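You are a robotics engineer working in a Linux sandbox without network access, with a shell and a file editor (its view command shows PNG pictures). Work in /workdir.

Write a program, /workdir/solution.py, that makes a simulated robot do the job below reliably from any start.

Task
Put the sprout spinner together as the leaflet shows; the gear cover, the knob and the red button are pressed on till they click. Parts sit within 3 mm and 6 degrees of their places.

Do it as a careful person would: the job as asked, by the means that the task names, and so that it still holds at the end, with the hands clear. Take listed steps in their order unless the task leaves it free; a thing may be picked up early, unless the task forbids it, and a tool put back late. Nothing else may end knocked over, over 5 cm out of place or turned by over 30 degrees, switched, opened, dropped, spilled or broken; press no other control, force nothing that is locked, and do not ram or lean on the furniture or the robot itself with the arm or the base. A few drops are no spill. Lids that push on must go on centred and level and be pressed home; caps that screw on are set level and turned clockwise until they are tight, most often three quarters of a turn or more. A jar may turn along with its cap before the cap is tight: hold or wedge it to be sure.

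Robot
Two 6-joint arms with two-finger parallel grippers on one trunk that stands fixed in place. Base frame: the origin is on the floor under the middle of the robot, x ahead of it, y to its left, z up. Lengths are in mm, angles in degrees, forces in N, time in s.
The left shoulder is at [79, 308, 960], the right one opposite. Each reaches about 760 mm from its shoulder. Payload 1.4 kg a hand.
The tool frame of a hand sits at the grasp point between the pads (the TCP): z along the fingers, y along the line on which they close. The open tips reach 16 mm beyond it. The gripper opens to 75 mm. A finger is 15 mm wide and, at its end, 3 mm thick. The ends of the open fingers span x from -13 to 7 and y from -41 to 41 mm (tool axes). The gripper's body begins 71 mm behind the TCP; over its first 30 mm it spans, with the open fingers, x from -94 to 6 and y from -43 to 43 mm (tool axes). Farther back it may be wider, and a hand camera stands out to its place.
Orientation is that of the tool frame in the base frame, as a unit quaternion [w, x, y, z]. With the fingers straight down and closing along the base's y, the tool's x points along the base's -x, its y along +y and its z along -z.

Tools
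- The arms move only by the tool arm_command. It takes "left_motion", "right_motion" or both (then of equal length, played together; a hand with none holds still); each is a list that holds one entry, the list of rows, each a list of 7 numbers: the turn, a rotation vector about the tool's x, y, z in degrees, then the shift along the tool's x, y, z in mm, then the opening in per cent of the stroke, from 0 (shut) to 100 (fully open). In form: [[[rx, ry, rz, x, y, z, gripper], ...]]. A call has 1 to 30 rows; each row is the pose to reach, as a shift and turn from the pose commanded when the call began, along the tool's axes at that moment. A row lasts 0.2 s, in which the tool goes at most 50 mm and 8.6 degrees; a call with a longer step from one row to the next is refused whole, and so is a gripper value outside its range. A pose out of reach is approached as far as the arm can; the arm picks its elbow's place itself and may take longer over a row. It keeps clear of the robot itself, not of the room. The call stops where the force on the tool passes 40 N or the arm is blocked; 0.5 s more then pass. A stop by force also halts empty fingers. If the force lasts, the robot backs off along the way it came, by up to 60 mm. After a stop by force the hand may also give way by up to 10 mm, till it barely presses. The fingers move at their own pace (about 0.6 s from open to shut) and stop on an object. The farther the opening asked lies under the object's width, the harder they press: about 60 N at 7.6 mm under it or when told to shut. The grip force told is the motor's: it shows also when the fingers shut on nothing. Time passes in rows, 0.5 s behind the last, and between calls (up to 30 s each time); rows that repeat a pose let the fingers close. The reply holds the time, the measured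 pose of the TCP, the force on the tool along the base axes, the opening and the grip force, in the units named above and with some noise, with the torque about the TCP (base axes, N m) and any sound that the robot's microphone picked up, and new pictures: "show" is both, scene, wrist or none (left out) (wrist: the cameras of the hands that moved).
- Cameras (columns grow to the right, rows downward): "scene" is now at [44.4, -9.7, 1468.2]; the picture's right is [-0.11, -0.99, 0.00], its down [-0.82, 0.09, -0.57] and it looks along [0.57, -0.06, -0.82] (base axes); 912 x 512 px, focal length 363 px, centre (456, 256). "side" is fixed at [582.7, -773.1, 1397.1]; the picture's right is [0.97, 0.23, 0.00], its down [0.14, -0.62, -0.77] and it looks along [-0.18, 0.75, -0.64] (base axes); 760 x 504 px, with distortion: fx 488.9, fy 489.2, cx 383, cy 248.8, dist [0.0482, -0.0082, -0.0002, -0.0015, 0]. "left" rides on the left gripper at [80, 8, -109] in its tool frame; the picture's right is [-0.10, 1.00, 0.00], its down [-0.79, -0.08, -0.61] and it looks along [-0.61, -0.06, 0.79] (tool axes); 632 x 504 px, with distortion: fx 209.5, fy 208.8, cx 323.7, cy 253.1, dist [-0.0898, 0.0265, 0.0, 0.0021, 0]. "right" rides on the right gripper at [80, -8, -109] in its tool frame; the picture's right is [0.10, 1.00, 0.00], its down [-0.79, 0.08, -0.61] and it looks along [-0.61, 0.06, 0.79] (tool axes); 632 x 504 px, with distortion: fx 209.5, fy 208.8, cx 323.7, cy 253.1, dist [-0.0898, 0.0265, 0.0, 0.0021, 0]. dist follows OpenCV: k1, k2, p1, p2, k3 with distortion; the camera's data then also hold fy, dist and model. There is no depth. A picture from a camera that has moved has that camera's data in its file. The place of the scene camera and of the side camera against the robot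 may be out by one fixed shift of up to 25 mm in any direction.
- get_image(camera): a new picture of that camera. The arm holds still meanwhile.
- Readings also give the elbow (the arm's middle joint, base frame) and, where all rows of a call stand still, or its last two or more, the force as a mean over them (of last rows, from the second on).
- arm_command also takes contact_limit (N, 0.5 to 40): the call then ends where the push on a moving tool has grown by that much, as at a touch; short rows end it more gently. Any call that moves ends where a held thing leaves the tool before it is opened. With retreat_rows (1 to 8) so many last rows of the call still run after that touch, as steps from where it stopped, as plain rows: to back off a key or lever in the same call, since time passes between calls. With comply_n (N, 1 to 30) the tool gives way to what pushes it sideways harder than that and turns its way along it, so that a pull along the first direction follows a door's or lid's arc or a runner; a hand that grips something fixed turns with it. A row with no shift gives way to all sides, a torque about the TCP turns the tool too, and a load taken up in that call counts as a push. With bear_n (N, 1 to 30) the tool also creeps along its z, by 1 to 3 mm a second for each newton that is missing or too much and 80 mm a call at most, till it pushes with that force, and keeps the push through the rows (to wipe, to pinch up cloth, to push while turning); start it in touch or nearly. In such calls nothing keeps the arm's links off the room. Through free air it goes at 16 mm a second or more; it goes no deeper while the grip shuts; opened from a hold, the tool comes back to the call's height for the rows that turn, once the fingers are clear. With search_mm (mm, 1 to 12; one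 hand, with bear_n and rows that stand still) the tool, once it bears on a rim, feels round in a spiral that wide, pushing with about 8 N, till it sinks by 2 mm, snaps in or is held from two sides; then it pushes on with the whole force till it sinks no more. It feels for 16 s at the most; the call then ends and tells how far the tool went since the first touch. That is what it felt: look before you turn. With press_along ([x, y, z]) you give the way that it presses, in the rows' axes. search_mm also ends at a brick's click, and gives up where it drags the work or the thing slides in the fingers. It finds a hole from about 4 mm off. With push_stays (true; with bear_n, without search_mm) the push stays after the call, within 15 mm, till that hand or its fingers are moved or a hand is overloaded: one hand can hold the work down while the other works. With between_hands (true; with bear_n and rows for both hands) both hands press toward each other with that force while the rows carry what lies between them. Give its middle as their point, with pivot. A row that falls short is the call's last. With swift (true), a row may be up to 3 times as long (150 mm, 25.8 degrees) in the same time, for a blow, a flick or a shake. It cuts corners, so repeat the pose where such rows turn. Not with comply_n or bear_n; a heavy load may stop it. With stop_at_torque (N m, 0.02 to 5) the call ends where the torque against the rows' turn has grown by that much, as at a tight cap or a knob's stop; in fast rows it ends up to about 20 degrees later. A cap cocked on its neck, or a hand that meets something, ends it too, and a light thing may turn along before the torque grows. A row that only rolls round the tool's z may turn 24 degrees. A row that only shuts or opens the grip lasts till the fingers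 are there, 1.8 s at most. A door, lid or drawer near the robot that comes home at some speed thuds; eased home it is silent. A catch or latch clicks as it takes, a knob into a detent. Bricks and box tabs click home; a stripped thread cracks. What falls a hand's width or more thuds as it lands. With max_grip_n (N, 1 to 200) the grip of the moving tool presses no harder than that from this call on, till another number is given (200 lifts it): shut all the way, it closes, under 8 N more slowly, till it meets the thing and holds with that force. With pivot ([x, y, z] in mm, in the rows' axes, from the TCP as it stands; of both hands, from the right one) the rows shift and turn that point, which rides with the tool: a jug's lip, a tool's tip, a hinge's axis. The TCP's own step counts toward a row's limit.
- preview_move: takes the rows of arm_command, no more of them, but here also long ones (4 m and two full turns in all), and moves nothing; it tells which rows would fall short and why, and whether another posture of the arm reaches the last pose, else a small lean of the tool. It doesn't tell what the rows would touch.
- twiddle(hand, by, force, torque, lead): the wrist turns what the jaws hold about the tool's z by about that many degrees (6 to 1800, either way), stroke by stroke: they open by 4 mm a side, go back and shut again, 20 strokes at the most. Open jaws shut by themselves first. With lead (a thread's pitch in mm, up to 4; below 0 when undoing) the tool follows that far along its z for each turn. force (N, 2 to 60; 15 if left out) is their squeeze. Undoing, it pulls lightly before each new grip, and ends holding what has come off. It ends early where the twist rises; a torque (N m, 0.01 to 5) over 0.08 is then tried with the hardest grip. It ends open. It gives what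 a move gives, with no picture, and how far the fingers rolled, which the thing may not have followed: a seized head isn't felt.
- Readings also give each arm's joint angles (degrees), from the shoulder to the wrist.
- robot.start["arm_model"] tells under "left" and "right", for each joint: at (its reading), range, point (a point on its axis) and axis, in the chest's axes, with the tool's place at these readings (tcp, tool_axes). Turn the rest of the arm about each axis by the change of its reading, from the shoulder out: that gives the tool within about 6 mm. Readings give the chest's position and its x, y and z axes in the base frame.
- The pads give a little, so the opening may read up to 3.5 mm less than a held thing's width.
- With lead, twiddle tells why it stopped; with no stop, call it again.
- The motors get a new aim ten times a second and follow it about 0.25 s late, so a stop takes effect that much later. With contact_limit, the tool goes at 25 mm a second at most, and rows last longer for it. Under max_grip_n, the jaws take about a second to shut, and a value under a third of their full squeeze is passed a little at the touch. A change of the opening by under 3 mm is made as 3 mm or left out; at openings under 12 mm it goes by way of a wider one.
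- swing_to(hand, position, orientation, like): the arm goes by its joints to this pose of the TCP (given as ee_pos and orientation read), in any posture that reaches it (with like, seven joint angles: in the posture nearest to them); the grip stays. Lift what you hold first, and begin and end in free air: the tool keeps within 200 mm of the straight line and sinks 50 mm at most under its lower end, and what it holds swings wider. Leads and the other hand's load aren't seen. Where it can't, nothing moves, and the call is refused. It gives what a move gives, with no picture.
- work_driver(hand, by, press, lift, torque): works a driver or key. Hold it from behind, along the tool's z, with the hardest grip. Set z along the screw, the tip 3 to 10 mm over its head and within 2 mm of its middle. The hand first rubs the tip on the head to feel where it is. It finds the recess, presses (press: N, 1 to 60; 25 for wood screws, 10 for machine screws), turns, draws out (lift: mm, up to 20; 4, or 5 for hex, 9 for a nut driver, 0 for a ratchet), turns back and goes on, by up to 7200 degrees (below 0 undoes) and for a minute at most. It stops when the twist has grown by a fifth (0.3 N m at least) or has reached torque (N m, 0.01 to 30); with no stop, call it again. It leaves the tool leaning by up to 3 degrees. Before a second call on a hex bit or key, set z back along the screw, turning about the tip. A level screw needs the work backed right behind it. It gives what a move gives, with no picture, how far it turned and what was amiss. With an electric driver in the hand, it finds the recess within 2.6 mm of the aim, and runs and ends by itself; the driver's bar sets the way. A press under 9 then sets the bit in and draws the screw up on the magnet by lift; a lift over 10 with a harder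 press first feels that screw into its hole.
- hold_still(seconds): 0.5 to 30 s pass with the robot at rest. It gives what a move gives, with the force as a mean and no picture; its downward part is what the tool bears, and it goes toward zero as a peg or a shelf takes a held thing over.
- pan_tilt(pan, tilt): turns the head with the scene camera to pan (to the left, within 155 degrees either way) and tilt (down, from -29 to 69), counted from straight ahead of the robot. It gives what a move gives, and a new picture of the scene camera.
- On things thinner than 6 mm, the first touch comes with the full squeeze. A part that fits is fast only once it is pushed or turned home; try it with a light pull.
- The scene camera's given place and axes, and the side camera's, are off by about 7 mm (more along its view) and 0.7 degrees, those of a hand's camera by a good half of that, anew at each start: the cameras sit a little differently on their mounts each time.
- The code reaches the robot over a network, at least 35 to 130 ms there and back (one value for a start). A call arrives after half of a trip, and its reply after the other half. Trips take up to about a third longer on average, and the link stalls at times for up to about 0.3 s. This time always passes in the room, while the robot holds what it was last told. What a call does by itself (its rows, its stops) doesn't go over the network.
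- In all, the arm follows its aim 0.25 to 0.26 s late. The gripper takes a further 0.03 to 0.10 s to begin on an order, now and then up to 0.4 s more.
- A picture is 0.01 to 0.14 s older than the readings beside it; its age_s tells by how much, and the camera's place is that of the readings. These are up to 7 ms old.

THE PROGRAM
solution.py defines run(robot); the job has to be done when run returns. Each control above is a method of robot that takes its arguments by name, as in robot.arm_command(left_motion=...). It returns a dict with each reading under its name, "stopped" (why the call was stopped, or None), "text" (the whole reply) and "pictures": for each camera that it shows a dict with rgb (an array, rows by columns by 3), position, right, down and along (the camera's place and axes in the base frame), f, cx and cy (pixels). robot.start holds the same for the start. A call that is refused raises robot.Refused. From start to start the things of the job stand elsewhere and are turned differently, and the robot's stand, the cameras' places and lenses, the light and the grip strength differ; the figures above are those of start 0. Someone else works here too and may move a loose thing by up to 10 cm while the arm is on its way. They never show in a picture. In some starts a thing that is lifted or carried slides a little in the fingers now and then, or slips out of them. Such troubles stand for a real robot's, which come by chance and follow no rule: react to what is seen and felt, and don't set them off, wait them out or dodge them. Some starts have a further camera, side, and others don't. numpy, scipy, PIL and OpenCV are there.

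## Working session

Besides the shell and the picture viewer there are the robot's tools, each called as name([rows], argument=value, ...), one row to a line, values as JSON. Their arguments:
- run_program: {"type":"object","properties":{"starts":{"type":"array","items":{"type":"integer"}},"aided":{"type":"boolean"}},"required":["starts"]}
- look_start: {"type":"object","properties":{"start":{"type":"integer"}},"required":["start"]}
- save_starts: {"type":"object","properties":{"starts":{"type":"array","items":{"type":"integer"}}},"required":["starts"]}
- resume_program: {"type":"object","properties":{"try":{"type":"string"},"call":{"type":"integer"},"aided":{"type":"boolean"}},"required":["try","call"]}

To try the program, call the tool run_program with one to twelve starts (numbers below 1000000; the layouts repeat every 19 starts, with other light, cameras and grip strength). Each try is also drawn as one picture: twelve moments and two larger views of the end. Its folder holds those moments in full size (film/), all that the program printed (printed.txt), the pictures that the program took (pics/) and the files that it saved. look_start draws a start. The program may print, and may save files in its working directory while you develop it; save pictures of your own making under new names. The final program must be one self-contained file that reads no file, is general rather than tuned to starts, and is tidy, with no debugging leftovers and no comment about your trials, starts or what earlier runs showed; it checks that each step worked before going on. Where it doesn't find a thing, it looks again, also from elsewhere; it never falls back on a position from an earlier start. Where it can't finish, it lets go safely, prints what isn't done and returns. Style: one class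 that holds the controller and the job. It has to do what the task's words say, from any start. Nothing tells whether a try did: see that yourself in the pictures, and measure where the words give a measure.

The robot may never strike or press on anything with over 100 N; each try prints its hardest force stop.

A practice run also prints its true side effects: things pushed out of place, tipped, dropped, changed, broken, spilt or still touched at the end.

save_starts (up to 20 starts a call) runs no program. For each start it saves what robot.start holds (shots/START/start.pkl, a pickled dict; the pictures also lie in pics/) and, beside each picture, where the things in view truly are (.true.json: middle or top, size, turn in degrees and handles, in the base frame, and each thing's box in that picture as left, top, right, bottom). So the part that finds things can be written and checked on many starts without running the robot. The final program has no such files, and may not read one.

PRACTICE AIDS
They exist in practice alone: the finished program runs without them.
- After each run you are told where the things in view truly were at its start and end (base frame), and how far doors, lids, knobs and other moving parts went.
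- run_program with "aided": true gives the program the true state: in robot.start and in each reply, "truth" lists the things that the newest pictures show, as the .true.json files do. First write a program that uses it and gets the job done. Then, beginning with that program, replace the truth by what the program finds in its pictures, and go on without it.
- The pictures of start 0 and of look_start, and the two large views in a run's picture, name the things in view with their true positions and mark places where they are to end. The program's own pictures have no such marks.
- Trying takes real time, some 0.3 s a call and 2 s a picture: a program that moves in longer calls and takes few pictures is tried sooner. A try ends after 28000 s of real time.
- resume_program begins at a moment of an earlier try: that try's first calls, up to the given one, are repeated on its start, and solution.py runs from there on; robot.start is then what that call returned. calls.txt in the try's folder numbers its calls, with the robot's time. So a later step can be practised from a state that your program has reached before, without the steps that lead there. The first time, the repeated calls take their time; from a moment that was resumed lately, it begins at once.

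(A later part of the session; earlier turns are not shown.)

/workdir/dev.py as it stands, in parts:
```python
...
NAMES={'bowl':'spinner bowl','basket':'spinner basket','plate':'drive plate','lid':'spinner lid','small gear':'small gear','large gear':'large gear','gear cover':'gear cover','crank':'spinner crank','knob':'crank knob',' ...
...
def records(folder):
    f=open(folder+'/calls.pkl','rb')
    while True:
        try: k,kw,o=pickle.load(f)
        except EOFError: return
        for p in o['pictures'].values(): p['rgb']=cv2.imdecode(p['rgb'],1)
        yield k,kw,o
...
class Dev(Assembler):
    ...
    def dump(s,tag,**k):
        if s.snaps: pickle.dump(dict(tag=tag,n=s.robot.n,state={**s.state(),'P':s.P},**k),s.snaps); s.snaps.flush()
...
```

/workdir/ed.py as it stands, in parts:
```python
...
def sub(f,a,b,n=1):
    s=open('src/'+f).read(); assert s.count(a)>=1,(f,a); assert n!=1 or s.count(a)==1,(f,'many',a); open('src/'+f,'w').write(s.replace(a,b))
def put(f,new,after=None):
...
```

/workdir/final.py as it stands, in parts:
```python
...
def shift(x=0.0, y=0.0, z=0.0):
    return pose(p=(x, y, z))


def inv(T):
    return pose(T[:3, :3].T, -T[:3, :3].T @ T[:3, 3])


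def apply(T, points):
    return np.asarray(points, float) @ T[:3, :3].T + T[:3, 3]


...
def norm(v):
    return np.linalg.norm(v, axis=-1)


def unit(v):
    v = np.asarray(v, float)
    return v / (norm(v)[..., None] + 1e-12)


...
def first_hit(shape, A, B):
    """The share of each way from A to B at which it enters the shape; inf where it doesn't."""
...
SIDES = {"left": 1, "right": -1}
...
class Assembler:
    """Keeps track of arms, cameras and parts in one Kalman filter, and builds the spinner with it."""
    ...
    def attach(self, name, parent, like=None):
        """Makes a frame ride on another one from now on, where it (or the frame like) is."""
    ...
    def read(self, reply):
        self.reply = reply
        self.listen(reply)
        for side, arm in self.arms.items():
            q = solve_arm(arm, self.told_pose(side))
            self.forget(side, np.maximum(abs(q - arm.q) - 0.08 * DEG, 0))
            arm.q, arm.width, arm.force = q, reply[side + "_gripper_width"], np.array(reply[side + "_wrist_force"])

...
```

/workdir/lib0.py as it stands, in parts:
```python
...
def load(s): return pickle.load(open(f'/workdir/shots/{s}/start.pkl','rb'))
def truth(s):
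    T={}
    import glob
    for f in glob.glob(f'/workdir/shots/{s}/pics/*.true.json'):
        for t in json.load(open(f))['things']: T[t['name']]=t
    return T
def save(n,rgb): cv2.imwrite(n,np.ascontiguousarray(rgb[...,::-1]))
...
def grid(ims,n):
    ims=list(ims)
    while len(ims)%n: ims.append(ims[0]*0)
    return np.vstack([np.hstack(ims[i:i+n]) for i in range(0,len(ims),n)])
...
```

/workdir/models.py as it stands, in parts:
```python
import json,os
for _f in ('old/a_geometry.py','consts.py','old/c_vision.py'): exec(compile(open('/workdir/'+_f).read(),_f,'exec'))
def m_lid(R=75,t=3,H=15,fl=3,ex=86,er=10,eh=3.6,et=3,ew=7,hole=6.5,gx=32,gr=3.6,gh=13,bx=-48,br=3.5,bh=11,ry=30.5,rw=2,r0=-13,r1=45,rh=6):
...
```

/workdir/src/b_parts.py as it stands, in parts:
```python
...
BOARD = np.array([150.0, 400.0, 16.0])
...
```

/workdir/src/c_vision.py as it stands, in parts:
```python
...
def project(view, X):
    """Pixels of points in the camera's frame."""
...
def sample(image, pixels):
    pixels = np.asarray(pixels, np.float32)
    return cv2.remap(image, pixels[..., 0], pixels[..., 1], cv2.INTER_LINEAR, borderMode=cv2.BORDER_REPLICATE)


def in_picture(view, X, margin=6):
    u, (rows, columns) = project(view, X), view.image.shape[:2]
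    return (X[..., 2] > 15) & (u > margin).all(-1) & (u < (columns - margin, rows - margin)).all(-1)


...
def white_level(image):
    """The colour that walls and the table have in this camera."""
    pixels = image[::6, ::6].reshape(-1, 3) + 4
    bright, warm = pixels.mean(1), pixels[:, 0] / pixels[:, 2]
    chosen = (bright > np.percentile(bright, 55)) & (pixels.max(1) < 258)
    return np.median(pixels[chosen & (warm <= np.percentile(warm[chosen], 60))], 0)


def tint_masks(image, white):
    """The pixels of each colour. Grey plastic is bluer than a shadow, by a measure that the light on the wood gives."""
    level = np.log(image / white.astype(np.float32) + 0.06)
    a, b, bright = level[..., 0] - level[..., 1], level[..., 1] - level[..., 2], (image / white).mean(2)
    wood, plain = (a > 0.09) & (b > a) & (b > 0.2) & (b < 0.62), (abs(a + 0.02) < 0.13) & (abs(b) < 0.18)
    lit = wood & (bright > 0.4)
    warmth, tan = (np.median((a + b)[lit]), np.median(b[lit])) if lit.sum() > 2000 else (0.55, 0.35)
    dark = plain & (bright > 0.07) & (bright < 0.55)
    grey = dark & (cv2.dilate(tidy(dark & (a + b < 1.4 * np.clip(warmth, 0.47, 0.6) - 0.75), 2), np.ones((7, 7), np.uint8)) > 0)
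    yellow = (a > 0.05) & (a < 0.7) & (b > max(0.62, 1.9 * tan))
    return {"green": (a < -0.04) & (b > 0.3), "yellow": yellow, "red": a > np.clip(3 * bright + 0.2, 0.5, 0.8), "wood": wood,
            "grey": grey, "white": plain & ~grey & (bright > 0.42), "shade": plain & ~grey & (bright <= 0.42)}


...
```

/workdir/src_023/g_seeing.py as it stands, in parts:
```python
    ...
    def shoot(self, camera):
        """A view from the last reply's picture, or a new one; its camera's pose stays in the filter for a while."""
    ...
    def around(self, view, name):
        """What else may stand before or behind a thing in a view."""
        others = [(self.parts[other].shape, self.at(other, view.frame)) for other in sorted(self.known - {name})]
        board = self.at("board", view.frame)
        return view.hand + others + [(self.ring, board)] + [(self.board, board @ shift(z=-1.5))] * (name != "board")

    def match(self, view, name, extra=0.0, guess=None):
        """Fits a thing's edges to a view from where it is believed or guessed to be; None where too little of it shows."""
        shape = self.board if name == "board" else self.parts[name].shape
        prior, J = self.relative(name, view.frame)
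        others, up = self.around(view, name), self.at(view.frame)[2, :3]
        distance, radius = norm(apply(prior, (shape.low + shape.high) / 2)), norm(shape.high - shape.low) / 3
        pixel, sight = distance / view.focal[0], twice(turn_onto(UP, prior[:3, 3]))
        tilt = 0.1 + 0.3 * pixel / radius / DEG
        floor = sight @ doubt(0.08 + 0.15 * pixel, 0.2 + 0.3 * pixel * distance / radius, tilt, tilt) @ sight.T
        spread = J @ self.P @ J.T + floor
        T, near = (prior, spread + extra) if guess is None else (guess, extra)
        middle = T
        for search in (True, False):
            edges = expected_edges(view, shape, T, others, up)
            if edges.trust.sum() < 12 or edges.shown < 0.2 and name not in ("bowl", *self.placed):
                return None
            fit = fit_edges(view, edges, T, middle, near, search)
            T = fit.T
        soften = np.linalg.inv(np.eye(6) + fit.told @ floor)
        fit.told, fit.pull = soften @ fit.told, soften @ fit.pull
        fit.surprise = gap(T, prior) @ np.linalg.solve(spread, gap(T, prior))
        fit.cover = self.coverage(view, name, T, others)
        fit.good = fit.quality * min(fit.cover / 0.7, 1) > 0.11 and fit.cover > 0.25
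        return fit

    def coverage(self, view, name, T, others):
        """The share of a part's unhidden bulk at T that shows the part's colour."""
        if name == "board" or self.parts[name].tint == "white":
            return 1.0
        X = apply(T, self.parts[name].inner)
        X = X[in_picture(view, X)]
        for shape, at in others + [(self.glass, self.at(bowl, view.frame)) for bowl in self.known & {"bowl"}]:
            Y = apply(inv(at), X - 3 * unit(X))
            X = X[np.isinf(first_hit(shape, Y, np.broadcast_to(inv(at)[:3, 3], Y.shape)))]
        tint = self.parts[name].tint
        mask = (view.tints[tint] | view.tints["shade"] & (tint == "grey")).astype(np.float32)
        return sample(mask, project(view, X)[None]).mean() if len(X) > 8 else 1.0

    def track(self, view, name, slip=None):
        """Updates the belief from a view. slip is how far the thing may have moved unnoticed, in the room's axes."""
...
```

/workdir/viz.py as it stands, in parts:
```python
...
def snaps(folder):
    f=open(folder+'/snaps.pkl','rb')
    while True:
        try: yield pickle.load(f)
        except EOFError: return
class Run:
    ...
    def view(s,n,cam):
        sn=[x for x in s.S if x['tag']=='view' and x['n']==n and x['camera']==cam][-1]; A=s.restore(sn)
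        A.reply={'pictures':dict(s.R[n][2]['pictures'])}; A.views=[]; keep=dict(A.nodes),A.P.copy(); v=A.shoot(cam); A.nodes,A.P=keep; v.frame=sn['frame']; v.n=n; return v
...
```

View /workdir/v/a.png

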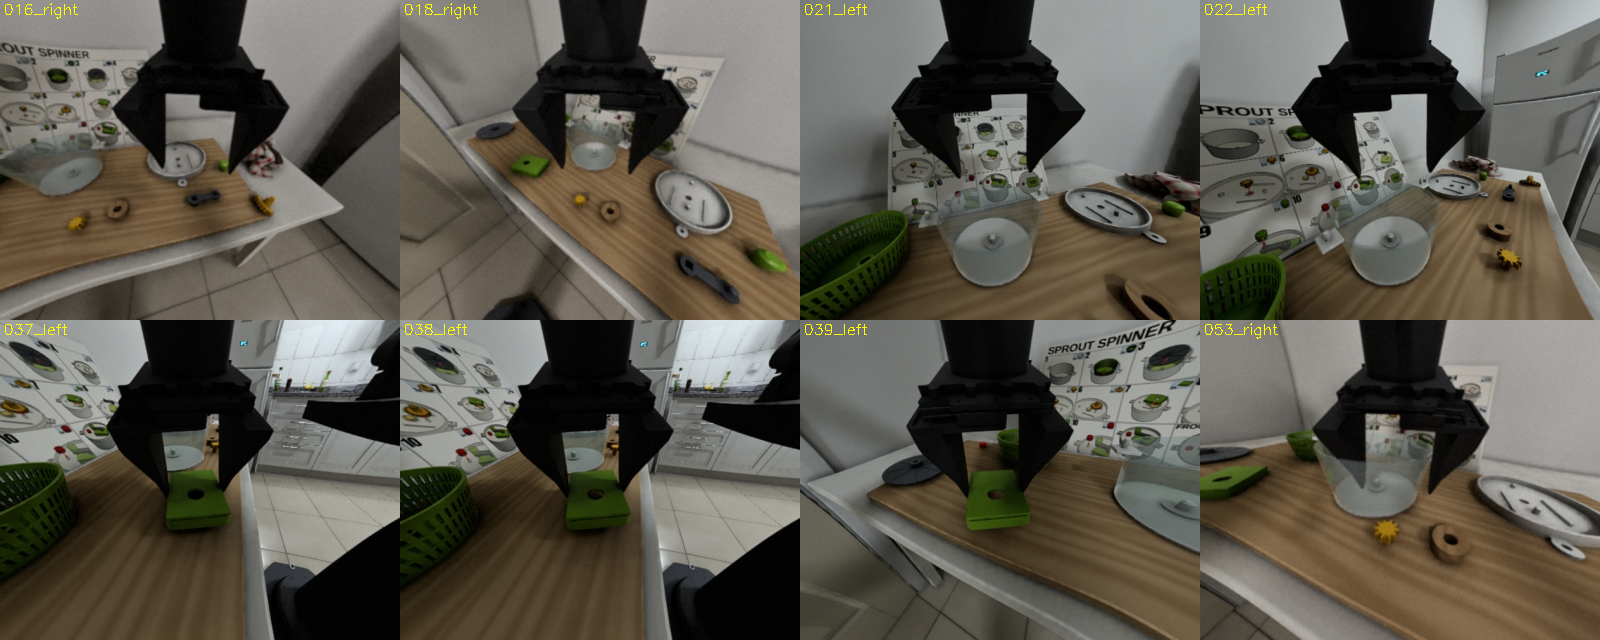

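```bash
cd /workdir && python - <<'E'
from ed import *
put('g_seeing.py','''
    def coverage(self, view, T, name, mask, hiding):
        """The share of a part's unhidden bulk at T that lies in a mask, or None where hardly any of it shows."""
        X = apply(T, self.parts[name].inner)
        X = X[in_picture(view, X)]
        for shape, at in hiding:
            Y = apply(inv(at), X - 3 * unit(X))
            X = X[np.isinf(first_hit(shape, Y, np.broadcast_to(inv(at)[:3, 3], Y.shape)))]
        return sample(mask.astype(np.float32), project(view, X)[None])[0] if len(X) else np.zeros(0)
'''.replace('def coverage(self, view, T, name, mask, hiding)','def showing(self, view, name, T, mask, hiding)').replace('''The share of a part's unhidden bulk at T that lies in a mask, or None where hardly any of it shows.''','''A mask's values at those points of a part's bulk at T that nothing hides.'''),after='match')
put('g_seeing.py','''
    def coverage(self, view, name, T, others):
        """The share of a part's unhidden bulk at T that shows the part's colour."""
        if name == "board" or self.parts[name].tint == "white":
            return 1.0
        tint, glass = self.parts[name].tint, [(self.glass, self.at(bowl, view.frame)) for bowl in self.known & {"bowl"}]
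        values = self.showing(view, name, T, view.tints[tint] | view.tints["shade"] & (tint == "grey"), others + glass)
        return values.mean() if len(values) > 8 else 1.0
''')
put('g_seeing.py','''
    def bare(self, view, name):
        """The share of a part's bulk at which a view shows bare wood instead."""
        values = self.showing(view, name, self.at(name, view.frame), view.tints["wood"], self.around(view, name))
        return values.sum() / max(len(values), 100)
''',after='coverage')
E
cat > tbare.py <<'E'
"bare-wood share of large parts in all recorded views against truth"
from viz import *
import glob
folders=sorted(sum([glob.glob(f'runs/{r}_start*') for r in sys.argv[2:]],[]))[int(sys.argv[1])::2]; rows=[]
for folder in folders:
    f=open(folder+'/calls.pkl','rb'); R=[]
    while True:
        try: R.append(pickle.load(f))
        except EOFError: break
    A=Assembler(Record(start=next(records(folder))[2])); truth={}; upto=0
    for sn in snaps(folder):
        if sn['tag']!='view' or sn['n']<14 or sn['n']%2 and sn['camera']!='scene': continue
        for k in range(upto,sn['n']+1):
            for t in R[k][2].get('truth') or []: truth[t['name']]=t
        upto=sn['n']
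        for k,v in copy.deepcopy(sn['state']).items(): setattr(A,k,v)
        p=dict(R[sn['n']][2]['pictures'][sn['camera']]); p['rgb']=cv2.imdecode(p['rgb'],1); A.reply={'pictures':{sn['camera']:p}}; A.views=[]
        keep=dict(A.nodes),A.P.copy(); v=A.shoot(sn['camera']); A.nodes,A.P=keep; v.frame=sn['frame']
        if v.hand: A.track(v,'board')
        for name in A.known:
            if A.parts[name].radius>30 and NAMES[name] in truth and A.nodes[name].parent not in SIDES:
                X=apply(A.at(name),A.parts[name].cloud); c=(X.min(0)+X.max(0))/2
                rows.append((folder[5:],sn['n'],sn['camera'],name,A.bare(v,name),norm((c-truth[NAMES[name]]['centre'])[:2])))
pickle.dump(rows,open(f'bare{sys.argv[1]}.pkl','wb'))
E
python tbare.py 0 021 022 & python tbare.py 1 021 022; wait; python - <<'E'
import pickle,numpy as np
R=sum([pickle.load(open(f'/workdir/bare{i}.pkl','rb')) for i in (0,1)],[])
for n in sorted({r[3] for r in R}):
    a=np.array([r[4] for r in R if r[3]==n and r[5]<22]); b=np.array([r[4] for r in R if r[3]==n and r[5]>40])
    print(n,len(a),np.round(np.percentile(a,[50,90,99,99.9,100]),2),(a>.25).sum(),'| moved',len(b),np.round(b[:14],2))
print([(r[0],r[1],r[2][0],r[3],round(float(r[4]),2)) for r in R if r[5]<22 and r[4]>.25 and r[3] not in('crank',)][:30])
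E
```

```text
basket 1888 [0.   0.   0.02 0.03 0.04] 0 | moved 58 [0.19 0.14 0.35 0.   0.   0.   0.   0.   0.   0.   0.   0.   0.   0.  ]
bowl 1909 [0.   0.05 0.11 0.14 0.15] 0 | moved 59 [0.33 0.27 0.18 0.17 0.04 0.22 0.   0.09 0.   0.   0.   0.   0.17 0.19]
crank 1877 [0.   0.18 0.43 0.86 0.98] 64 | moved 1 [1.]
gear cover 1707 [0.   0.   0.03 0.07 0.09] 0 | moved 1 [0.88]
lid 1890 [0.   0.03 0.15 0.35 0.39] 4 | moved 25 [0.   0.   0.08 0.   0.   0.   0.   0.   0.06 0.   0.   0.77 0.45 0.  ]
plate 1877 [0.   0.   0.02 0.11 0.15] 0 | moved 70 [0.   0.   0.01 0.   0.   0.   0.   0.   0.01 0.   0.   0.02 0.   0.  ]
[('022_start70', 68, 'l', 'lid', 0.39), ('022_start70', 70, 'l', 'lid', 0.34), ('022_start70', 92, 'l', 'lid', 0.37), ('021_start65', 94, 'l', 'lid', 0.27)]
```

```bash
cd /workdir && python - <<'E'
s=open('tbare.py').read()
s=s.replace("sn['n']<14 or sn['n']%2 and","sn['n']<14 and sn['camera']!='scene' or sn['n']>230 or sn['n']%2 and").replace("        if v.hand: A.track(v,'board')\n","""        if v.hand: A.track(v,'board')
        else:
            nx=[x for x in snaps(folder) if x['tag']=='view' and x['n']>=14][0] if sn['n']<14 else sn
            for k,val in copy.deepcopy(nx['state']).items():
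                if k!='views': setattr(A,k,val)
            A.attach(v.frame,None,like='scene camera')
""")
s=s.replace("""rows.append((folder[5:],sn['n'],sn['camera'],name,A.bare(v,name),norm((c-truth[NAMES[name]]['centre'])[:2])))""","""b=A.bare(v,name); node=A.nodes[name]; was=node.value; sh=[]
                if node.parent=='board' and name not in A.placed and not(name=='bowl' and A.placed) and name!='crank':
                  for t in np.random.rand(2 if v.hand else 8)*6.28:
                    node.value=shift(55*np.cos(t),55*np.sin(t))@was
                    if (abs(node.value[:2,3])<BOARD[:2]-45).all(): sh.append(A.bare(v,name))
                node.value=was
                rows.append((folder[5:],sn['n'],sn['camera'],name,b,norm((c-truth[NAMES[name]]['centre'])[:2]),norm(A.at(name,v.frame)[:3,3]),sh))""")
open('tbare.py','w').write(s)
E
python tbare.py 0 021 022 & python tbare.py 1 021 022; wait; python - <<'E'
import pickle,numpy as np
R=sum([pickle.load(open(f'/workdir/bare{i}.pkl','rb')) for i in (0,1)],[])
for n in ('bowl','basket','plate','lid','gear cover'):
  for lab,f in (('scene',lambda r:r[2]=='scene'),('<250',lambda r:r[2]!='scene' and r[6]<250),('<400',lambda r:r[2]!='scene' and 250<=r[6]<400),('far',lambda r:r[2]!='scene' and r[6]>=400)):
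    Q=[r for r in R if r[3]==n and r[5]<22 and f(r)]; a=np.array([r[4] for r in Q]); b=np.array(sum([r[7] for r in Q],[]))
    if len(a) and len(b): print('%-10s %-5s n%4d max %.2f | shifted n%4d'%(n,lab,len(a),a.max(),len(b)),np.round(np.percentile(b,[10,25,50]),2),'hit %.2f'%(b>.2).mean())
E
```

```text
bowl       scene n  24 max 0.01 | shifted n 181 [0.04 0.13 0.37] hit 0.70
bowl       <250  n 494 max 0.14 | shifted n 248 [0.   0.01 0.21] hit 0.51
bowl       <400  n 369 max 0.14 | shifted n 234 [0.   0.06 0.3 ] hit 0.63
bowl       far   n  61 max 0.15 | shifted n   2 [0.03 0.07 0.14] hit 0.50
basket     scene n  25 max 0.01 | shifted n 144 [0.25 0.34 0.48] hit 0.96
basket     <250  n 451 max 0.03 | shifted n 125 [0.   0.   0.27] hit 0.55
basket     <400  n 359 max 0.03 | shifted n 242 [0.   0.   0.23] hit 0.52
basket     far   n  92 max 0.03 | shifted n  50 [0.   0.   0.12] hit 0.40
plate      scene n  25 max 0.01 | shifted n  60 [0.47 0.51 0.55] hit 1.00
plate      <250  n 471 max 0.03 | shifted n  91 [0.  0.  0.4] hit 0.62
plate      <400  n 249 max 0.01 | shifted n  64 [0. 0. 0.] hit 0.25
plate      far   n 171 max 0.15 | shifted n  76 [0.   0.   0.19] hit 0.49
lid        scene n  25 max 0.07 | shifted n 156 [0.2  0.29 0.4 ] hit 0.90
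lid        <250  n 272 max 0.16 | shifted n 129 [0.   0.12 0.29] hit 0.64
lid        <400  n 315 max 0.23 | shifted n 397 [0.   0.   0.14] hit 0.44
lid        far   n 306 max 0.39 | shifted n 493 [0. 0. 0.] hit 0.24
gear cover scene n  27 max 0.03 | shifted n 118 [0.61 0.68 0.73] hit 1.00
gear cover <250  n 438 max 0.09 | shifted n 490 [0.   0.   0.29] hit 0.52
gear cover <400  n 334 max 0.08 | shifted n 340 [0.   0.   0.35] hit 0.57
gear cover far   n 214 max 0.07 | shifted n 227 [0. 0. 0.] hit 0.10
```

```bash
cd /workdir && python - <<'E'
from ed import *
sub('c_vision.py','''"grey": grey, "white": plain & ~grey & (bright > 0.42), "shade": plain & ~grey & (bright <= 0.42)}''','''"grey": grey, "white": plain & ~grey & (bright > 0.42), "shade": plain & ~grey & (bright <= 0.42),
            "warm": (a > 0.03) & (b > 0.4 * tan) & (b < 0.62) & (bright > 0.15)}''')
sub('g_seeing.py','view.tints["wood"], self.around(view, name))','view.tints["warm"], self.around(view, name))')
E
cat > t53.py <<'E'
import pickle,numpy as np
R=sum([pickle.load(open(f'/workdir/bare{i}.pkl','rb')) for i in (0,1)],[])
for n in ('bowl','basket','plate','lid','gear cover'):
  for lab,f in (('scene',lambda r:r[2]=='scene'),('<400',lambda r:r[2]!='scene' and r[6]<400)):
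    Q=[r for r in R if r[3]==n and r[5]<22 and f(r)]; a=np.array([r[4] for r in Q]); b=np.array(sum([r[7] for r in Q],[]))
    if len(a) and len(b): print('%-10s %-5s n%4d'%(n,lab,len(a)),np.round(np.percentile(a,[90,99,100]),2),'| shifted n%4d'%len(b),np.round(np.percentile(b,[10,25,50]),2),'hit %.2f'%(b>.2).mean())
E
python tbare.py 0 021 022 & python tbare.py 1 021 022; wait; python t53.py
```

```text
bowl       scene n  24 [0.03 0.04 0.04] | shifted n 181 [0.14 0.25 0.44] hit 0.78
bowl       <400  n 863 [0.14 0.23 0.28] | shifted n 491 [0.   0.14 0.33] hit 0.68
basket     scene n  25 [0.   0.01 0.01] | shifted n 151 [0.25 0.36 0.44] hit 0.96
basket     <400  n 810 [0.01 0.06 0.14] | shifted n 365 [0.   0.01 0.23] hit 0.54
plate      scene n  25 [0.02 0.02 0.02] | shifted n  59 [0.47 0.51 0.54] hit 1.00
plate      <400  n 720 [0.   0.01 0.04] | shifted n 152 [0.   0.   0.17] hit 0.49
lid        scene n  25 [0.09 0.11 0.11] | shifted n 177 [0.23 0.33 0.43] hit 0.95
lid        <400  n 587 [0.12 0.23 0.74] | shifted n 523 [0.   0.04 0.26] hit 0.57
gear cover scene n  27 [0.01 0.07 0.09] | shifted n 111 [0.61 0.66 0.73] hit 1.00
gear cover <400  n 772 [0.   0.03 0.09] | shifted n 829 [0.   0.   0.35] hit 0.56
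```

```bash
cd /workdir && python - <<'E'
from viz import *
import glob
ims=[]
for d in ['023_start76','023_start77','023_start79','023_start83','023_start90','023_start93']:
    f=sorted(glob.glob(f'runs/{d}/film/0[4-6]*.png'))[1]
    im=cv2.imread(f)[:,:,::-1].astype(np.float32); im=cv2.resize(im,(912,512)); m=tint_masks(im,white_level(im))
    o=(im*.5).astype(np.uint8); o[m['warm']]=(255,0,255); o[m['wood']]=(160,100,40)
    ims.append(np.vstack([im.astype(np.uint8)[110:380,200:720],o[110:380,200:720]]))
save('v/a.png',cv2.resize(grid(ims,3),None,fx=.9,fy=.9))
E
```

```text
(no output)
```

View /workdir/v/a.png

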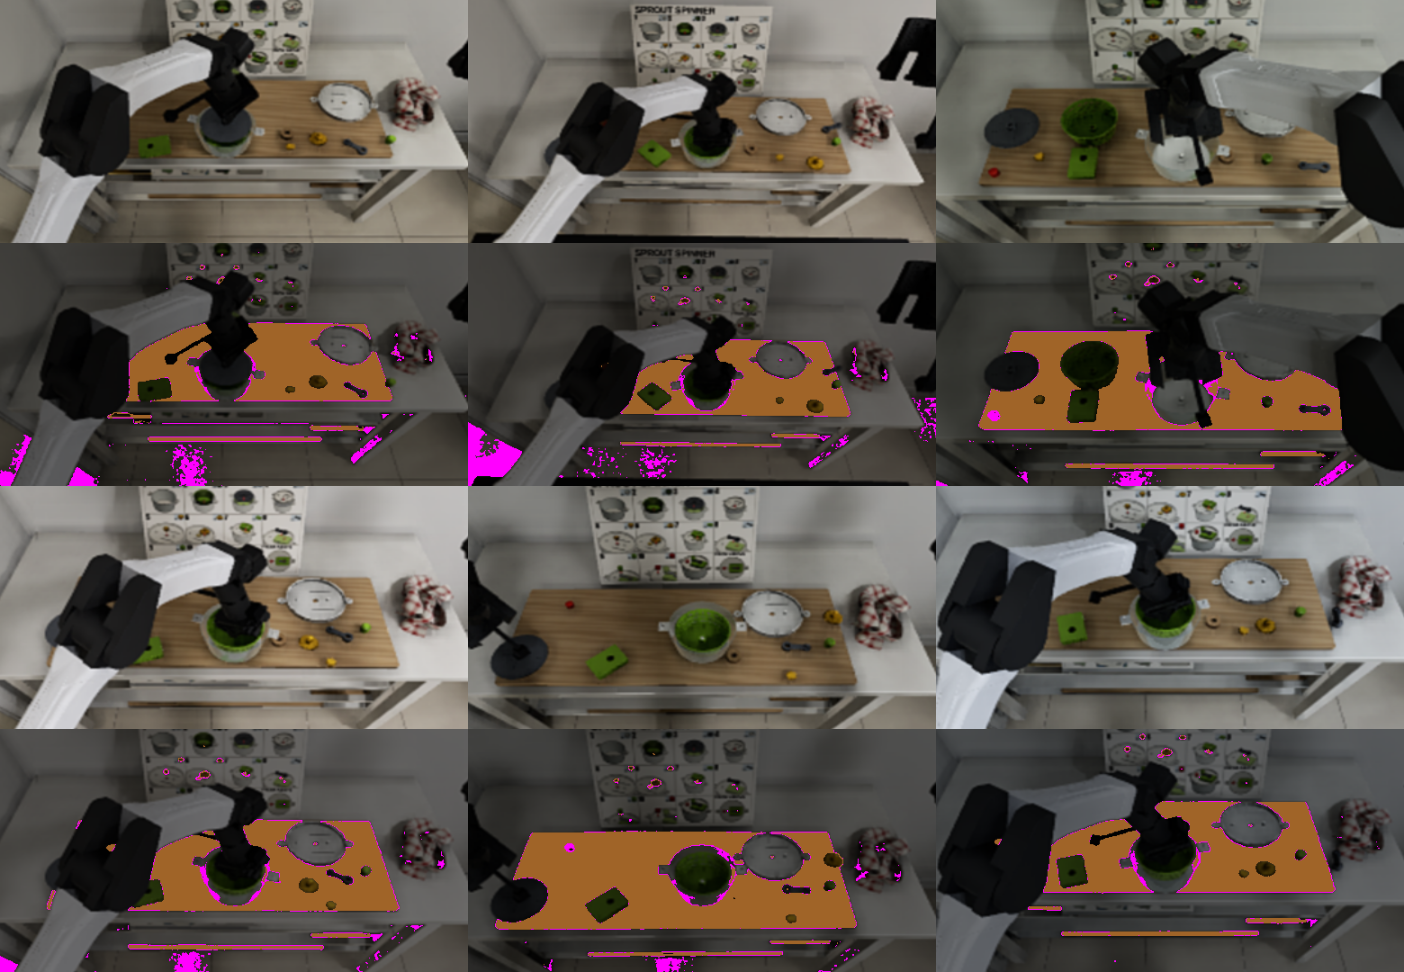

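```bash
cd /workdir && wc -l src/*.py && cat src/e_belief.py src/f_motion.py
```

```text
   271 src/a_geometry.py
   159 src/b_parts.py
   279 src/c_vision.py
    95 src/d_arm.py
   128 src/e_belief.py
   208 src/f_motion.py
   244 src/g_seeing.py
   216 src/h_planning.py
   458 src/i_job.py
  2058 total


# ---------------------------------------------------------------- the job

SIDES = {"left": 1, "right": -1}
STIFFNESS = np.array([80.0, 80, 80, 10, 10, 10]) * 1000
PLAY = np.array([0.15, 0.1, 0.1, 0.12, 0.12, 0.12]) * DEG
PLAY_SPAN = np.array([2.5, 15, 15, 15, 8, 8]) * DEG
VIEWS = ("last view", "older view", "oldest view")


def cheapest(plans):
    return min(filter(None, plans), key=lambda plan: plan.cost, default=None)


class Mishap(Exception):
    """A step did not work out; the job goes on with a fresh look."""


class Assembler:
    """Keeps track of arms, cameras and parts in one Kalman filter, and builds the spinner with it."""

    def __init__(self, robot):
        self.robot, self.reply, self.parts = robot, robot.start, make_parts()
        self.clicked, self.stack_lost = set(), False
        self.board = make_shape([box(-BOARD[0], BOARD[0], -BOARD[1], BOARD[1], -BOARD[2], 0)], WOOD, 2.0)
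        self.ring, self.ring_field = make_shape([RING], WOOD, 0.5), make_field([RING], 1.5)
        self.glass = make_shape([lathe([(0, 0), (64, 0), (75, 76), (0, 76)])], WHITE, 2.0)
        self.fingers = {sign: finger_shape(sign) for sign in (-1, 1)}
        self.palm = make_shape([box(-95, 10, -45, 45, -200, -60)], BLACK, 2.5)
        self.nodes, self.known, self.placed, self.white, self.views, self.arms = {}, set(), [], {}, [], {}
        self.P = np.zeros((6 * 23, 6 * 23))
        for side in SIDES:
            arm = self.arms[side] = make_arm(robot.start["arm_model"][side], robot.start["chest position"])
            arm.q = arm.aim = solve_arm(arm, self.told_pose(side))
            arm.lag, arm.held, arm.opening, arm.unsure, arm.tried = np.zeros(6), None, 75.0, False, {}
            arm.width = robot.start[side + "_gripper_width"]
            self.add(side + " base", None, np.eye(4), np.zeros((6, 6)))
            lever = carry(-arm.links[0][:3, 3])
            self.loosen(side + " base", lever @ np.diag([9, 4, 3, 0.3 * DEG, 0.7 * DEG, 0.3 * DEG]) ** 2 @ lever.T)
            self.add(side + " offsets", None, np.zeros(6), np.diag([0.8, 0.8, 0.8, 3, 3, 3]) ** 2 * DEG ** 2)
            self.add(side + " play", None, np.zeros(6), np.diag(PLAY ** 2))
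            mount = inv(self.told_pose(side)) @ make_view(robot.start["pictures"][side]).told
            self.add(side + " camera", side, mount, twice(mount) @ doubt(2.5, 7, 0.45, 0.45) @ twice(mount).T)
        self.add("scene camera", None, make_view(robot.start["pictures"]["scene"]).told, doubt(16, 16, 0.8, 0.8))

    # ------------------------------------------------------------ the filter: a tree of frames with their errors

    def add(self, name, parent, value, covariance):
        """Starts a frame (or six joint angles) anew, with an error of its own."""
        slot = self.nodes[name].slot if name in self.nodes else slice(6 * len(self.nodes), 6 * len(self.nodes) + 6)
        self.nodes[name] = Record(slot=slot, parent=parent, value=value)
        self.P[slot] = self.P[:, slot] = 0
        self.P[slot, slot] = covariance

    def loosen(self, name, covariance):
        slot = self.nodes[name].slot
        self.P[slot, slot] += covariance

    def locate(self, name):
        """A frame's pose in the room, and how it depends on all errors."""
        if name is None:
            return np.eye(4), np.zeros((6, len(self.P)))
        if name in self.arms:
            q = self.arms[name].q + self.joint_errors(name)
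            parent, local, own = name + " base", tool_poses(self.arms[name], q), joint_axes(self.arms[name], q)[1]
            slots = [self.nodes[name + " offsets"].slot, self.nodes[name + " play"].slot]
        else:
            node = self.nodes[name]
            parent, local, own, slots = node.parent, node.value, np.eye(6), [node.slot]
        above, J = self.locate(parent)
        J = carry(above[:3, :3] @ local[:3, 3]) @ J
        for slot in slots:
            J[:, slot] += twice(above) @ own
        return above @ local, J

    def relative(self, name, frame):
        (A, Ja), (B, Jb) = self.locate(name), self.locate(frame)
        return inv(B) @ A, twice(B).T @ (Ja - carry(A[:3, 3] - B[:3, 3]) @ Jb)

    def at(self, name, frame=None):
        return self.relative(name, frame)[0]

    def attach(self, name, parent, like=None):
        """Makes a frame ride on another one from now on, where it (or the frame like) is."""
        T, J = self.relative(like or name, parent)
        if name not in self.nodes:
            self.add(name, parent, T, 0)
        change = np.eye(len(self.P))
        change[self.nodes[name].slot] = J
        self.P = change @ self.P @ change.T
        self.nodes[name] = Record(slot=self.nodes[name].slot, parent=parent, value=T)

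    def absorb(self, name, frame, T, told, pull=0.0):
        """Takes in that one frame lies at T in another, given the information matrix and what still pulls at T."""
        start, step = dict(self.nodes), np.zeros(len(self.P))
        for _ in range(3):
            now, J = self.relative(name, frame)
            gain = self.P @ J.T @ np.linalg.inv(np.eye(6) + told @ J @ self.P @ J.T)
            step = gain @ (told @ (gap(T, now) + J @ step) + pull)
            for key, node in start.items():
                value = node.value + step[node.slot] if node.value.ndim == 1 else nudge(node.value, step[node.slot])
                self.nodes[key] = Record(slot=node.slot, parent=node.parent, value=value)
        P = self.P - gain @ told @ J @ self.P
        self.P = (P + P.T) / 2

    def assume(self, name, frame, T, covariance):
        self.absorb(name, frame, T, np.linalg.inv(covariance))

    def forget(self, side, moved):
        """The farther the joints move, the less is known of how their play lies."""
        kept, play = np.exp(-moved / PLAY_SPAN), self.nodes[side + " play"]
        self.P[play.slot] *= kept[:, None]
        self.P[:, play.slot] *= kept
        self.loosen(side + " play", np.diag((1 - kept ** 2) * PLAY ** 2))
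        self.loosen(side + " offsets", np.diag(1 - np.exp(-moved / DEG / 10)) * (0.04 * DEG) ** 2)
        play.value = play.value * kept

    def joint_errors(self, side):
        return self.nodes[side + " offsets"].value + self.nodes[side + " play"].value

    def joints(self, side, T):
        """The readings at which the tool truly is at T."""
        arm, errors = self.arms[side], self.joint_errors(side)
        return solve_arm(arm, inv(self.nodes[side + " base"].value) @ T, arm.low[2] + errors[2] - 1.5 * DEG) - errors

    def tools(self, side, q):
        return self.nodes[side + " base"].value @ tool_poses(self.arms[side], q + self.joint_errors(side))

    # ------------------------------------------------------------ moving

    def told_pose(self, side):
        w, x, y, z = self.reply[side + "_orientation"]
        return pose(Rotation.from_quat([x, y, z, w]).as_matrix(), self.reply[side + "_ee_pos"])

    def listen(self, reply):
        """A click comes from the part in the hand, if that is one that clicks."""
        if any(sound in str(reply.get("heard")) for sound in ("snap", "click")):
            self.clicked |= {arm.held for arm in self.arms.values() if arm.held in SEATS and SEATS[arm.held].click}

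    def read(self, reply):
        self.reply = reply
        self.listen(reply)
        for side, arm in self.arms.items():
            q = solve_arm(arm, self.told_pose(side))
            self.forget(side, np.maximum(abs(q - arm.q) - 0.08 * DEG, 0))
            arm.q, arm.width, arm.force = q, reply[side + "_gripper_width"], np.array(reply[side + "_wrist_force"])

    def command(self, control, **arguments):
        try:
            self.read(control(**arguments))
        except self.robot.Refused as refusal:
            raise Mishap(f"a move was refused: {refusal}") from None

    def play(self, side, aims, **options):
        """Sends rows of aims for the joints; a stop is a mishap."""
        arm = self.arms[side]
        path = np.vstack([arm.aim, aims])
        aims = np.vstack([np.linspace(a, b, 2 + int(n))[1:] for a, b, n in zip(path, path[1:], efforts(arm, path, 45))])
        for first in range(0, len(aims), 30):
            some = aims[first:first + 30]
            rows = [[*rotvec(T) / DEG, *T[:3, 3], arm.opening / 0.75]
                    for T in inv(tool_poses(arm, arm.aim)) @ tool_poses(arm, some)]
            last = options if first + 30 >= len(aims) else {}
            self.command(self.robot.arm_command, **{side + "_motion": [np.round(rows, 4).tolist()]}, **last)
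            arm.aim = some[-1]
            if self.reply["stopped"] or "out of reach" in self.reply["text"]:
                arm.aim, arm.unsure = arm.q, True
                if "left the tool" in str(self.reply["stopped"]):
                    arm.gripped = np.inf
                raise Mishap(f"the {side} arm was stopped: {self.reply['stopped'] or 'out of reach'}")

    def line(self, side, start, goal):
        """Joint readings along the straight way between two tool poses."""
        way = gap(goal, start)
        return self.joints(side, np.array([nudge(start, way * share) for share in np.linspace(0, 1, 12)]))

    def within_limits(self, side, q):
        arm = self.arms[side]
        return np.clip(q, arm.low - 1.5 * DEG, arm.high + 1.5 * DEG)

    def glide(self, side, way, pace, **options):
        """Shifts the aim straight along a short way, so that joints that need not move stay as they are."""
        arm, start = self.arms[side], self.tools(side, self.arms[side].aim - self.arms[side].lag)
        path = self.within_limits(side, self.line(side, start, nudge(start, np.r_[way, 0, 0, 0])) + arm.lag)
        rows = paced(arm, path, pace)
        self.play(side, np.vstack([rows, rows[-1]]), **options)

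    def grip(self, side, opening, **options):
        arm = self.arms[side]
        arm.opening = opening
        self.play(side, np.array([arm.aim] * 4), **options)

    def route(self, side, goal, *openings):
        """Three legs of joint readings that lead up, over whatever stands in the way, and down to the goal."""
        arm, best = self.arms[side], None
        start = self.tools(side, arm.aim - arm.lag)
        for height in min(start[2, 3], goal[2, 3]) + np.arange(0, 300, 15):
            up, down = (self.within_limits(side, self.line(side, T, raised(T, max(height - T[2, 3], 0)))) for T in (start, goal))
            over = np.linspace(up[-1], down[-1], 30)
            bent = [leg[1:][slack(arm, leg[1:]) < -1.4] for leg in (up, down)]
            room = self.room(side, self.tools(side, np.vstack([over, *bent])), *openings).min()
            if best is None or room > best[0] + 1:
                best = room, (up, over, down[::-1])
            if room > 13:
                break
        if best[0] < 3:
            raise Mishap(f"no free way for the {side} hand")
        return best[1]

    def check_free(self, side):
        """A push on a hand that should be in free air is a mishap, which may have shifted the bowl."""
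        arm = self.arms[side]
        if arm.force[2] > 4 or norm(arm.force) > 14:
            arm.unsure, self.stack_lost = True, bool(self.placed)
            raise Mishap(f"the {side} hand has met something")

    def travel(self, side, goal, opening=None, **options):
        """Takes the tool to a pose. The fingers go to a new opening only once they are up and clear of things."""
        arm = self.arms[side]
        self.regain(side)
        legs = self.route(side, goal, arm.width, opening or arm.width)
        up, over, down = (paced(arm, self.within_limits(side, leg + arm.lag), pace) if abs(leg[-1] - leg[0]).max() > 1e-4
                          else leg[:0] for leg, pace in zip(legs, (15, 25 if arm.held else 35, 15)))
        if opening and opening != arm.opening:
            if len(up):
                self.play(side, up)
            arm.opening, up = opening, up[:0]
        rows = np.vstack([arm.aim, up, over, down])
        self.play(side, np.vstack([rows, rows[-1], rows[-1]]), **options)
        self.check_free(side)
        if norm(self.tools(side, arm.aim - arm.lag)[:3, 3] - self.at(side)[:3, 3]) > 10:
            arm.lag = arm.aim - arm.q
        arm.unsure = abs(arm.aim - arm.q).max() > 3.5 * DEG
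        self.regain(side)

    def park(self, side, **options):
        goal = aimed((400, 370 * SIDES[side], 1120), 10 * SIDES[side], 62)
        if options or norm(gap(goal, self.at(side))[:3]) > 40:
            self.travel(side, goal, **options)

    def miss(self, side, goal, point):
        """How far a point that rides with the tool is beside its goal, with a share for the tool's turn."""
        now = self.at(side)
        return max(norm((apply(goal, point) - apply(now, point))[:2]), norm(gap(goal, now)[3:]) / DEG / 2.5)

    def settle(self, side, goal, point, tolerance):
        """Brings the tool exactly to the goal: the sticky joints always come from the same side, and their lag is learnt."""
        arm, target = self.arms[side], self.joints(side, goal)
        away = self.joints(side, raised(goal, 8)) - target
        away += np.array([0.6, 0, np.copysign(0.6, away[2]), 0, 1.0, 1.5]) * DEG
        shares = np.array([0.5, 1, 1, 0.7, 0.4, 0.2, 0.08, 0, 0])[:, None]
        for attempt in range(6):
            aim = target + arm.lag
            aims = aim + shares * away
            aims[0] = (arm.aim + aims[1]) / 2
            self.play(side, self.within_limits(side, aims))
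            self.forget(side, abs(away))
            self.check_free(side)
            arm.lag = np.clip(arm.lag + (target - arm.q) * (0.6 if attempt else 0.9), -4 * DEG, 4 * DEG)
            if self.miss(side, goal, point) < tolerance * (1 + attempt / 5):
                break
        arm.lag = arm.aim - arm.q

    def overdrive(self, side):
        """How far the aim lies below the tool, beyond its usual lag."""
        arm = self.arms[side]
        return self.at(side)[2, 3] - self.tools(side, arm.aim - arm.lag)[2, 3]

    def descend(self, side, depth, pace, step=20):
        """Goes straight down by depth, or till something holds the tool up; gives what is left of the way."""
        level = self.at(side)[2, 3] - depth
        for _ in range(6 + int(depth / step)):
            self.glide(side, -min(depth + 0.8, step) * UP, pace if depth > 4 else 1.5)
            depth = self.at(side)[2, 3] - level
            if depth < 0.3 or self.overdrive(side) > (6 if self.arms[side].force[2] > 1.5 else 10):
                break
        return depth

    def lift(self, side, height, pace, **options):
        """Eases off any push and goes straight up by about this height."""
        level = self.at(side)[2, 3] + height
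        for _ in range(4):
            self.glide(side, max(level - self.at(side)[2, 3] + self.overdrive(side) + 3, 5) * UP, pace, **options)
            if self.at(side)[2, 3] > level - 4:
                break

    def sink(self, side):
        """Lowers the tool as long as it follows, and leaves it lightly pressed."""
        for _ in range(9):
            if self.overdrive(side) > 7:
                break
            self.glide(side, -np.clip(9 - self.overdrive(side), 3, 5) * UP, 1.5)

    def ease(self, side):
        """Takes back a downward push till the hand barely bears on anything."""
        arm = self.arms[side]
        for _ in range(5):
            if self.overdrive(side) > 4 or arm.unsure and arm.force[2] > 3:
                self.glide(side, max(self.overdrive(side) - 2.5, 3) * UP, 2)

    def swivel(self, side, axis, spins):
        """Turns the tool through these degrees about the upright through a point, as far as there is room."""
        arm = self.arms[side]
        turned = shift(*axis) @ turns(2, spins * DEG) @ shift(*-axis)
        q = self.joints(side, turned @ self.tools(side, arm.aim - arm.lag))
        room = self.room(side, turned @ self.at(side), arm.width, load=False)
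        bad = spins[(slack(arm, q) < 0) | (room < min(room[0] - 0.5, 1))]
        q = q[(spins < bad[bad > 0].min(initial=99)) & (spins > bad[bad < 0].max(initial=-99))]
        self.play(side, np.vstack([q, q[-1]]) + arm.lag)

    def push(self, side, forces):
        """Adds these forces, one a row, to what the hand bears on, by bending its springy joints just so far."""
        arm = self.arms[side]
        extra = forces @ joint_axes(arm, arm.q)[1][:3] / STIFFNESS
        self.play(side, self.within_limits(side, arm.aim + np.vstack([extra, np.zeros((2, 6))])))

    def press(self, side, force):
        """Presses straight down on what the hand already touches, and eases off again."""
        self.push(side, np.outer(np.r_[np.linspace(0.1, 1, 10), 1, 1, 1, np.linspace(0.8, 0.2, 4)], -force * UP))

    def stir(self, side, toward, force):
        """Shoves a part that rests on a rim toward its seat, and then round in circles."""
        t = heading(toward) * DEG + np.r_[np.zeros(6), np.linspace(0, 4 * np.pi, 20)]
        size = force * np.r_[np.linspace(0.3, 1, 5), 1, np.linspace(0.6, 1, 20)]
        self.push(side, np.c_[size * np.cos(t), size * np.sin(t), 0 * t])

    def regain(self, side):
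        """Gives the arm a known aim again where it has lost it, in free air."""
        arm, T = self.arms[side], self.told_pose(side)
        if arm.unsure:
            x, y, z, w = Rotation.from_matrix(T[:3, :3]).as_quat()
            aim = arm.q
            self.command(self.robot.swing_to, hand=side, position=T[:3, 3].tolist(), orientation=[w, x, y, z],
                         like=self.reply[side + "_joint angles"])
            arm.aim, arm.unsure, arm.lag = aim, False, np.zeros(6)
```

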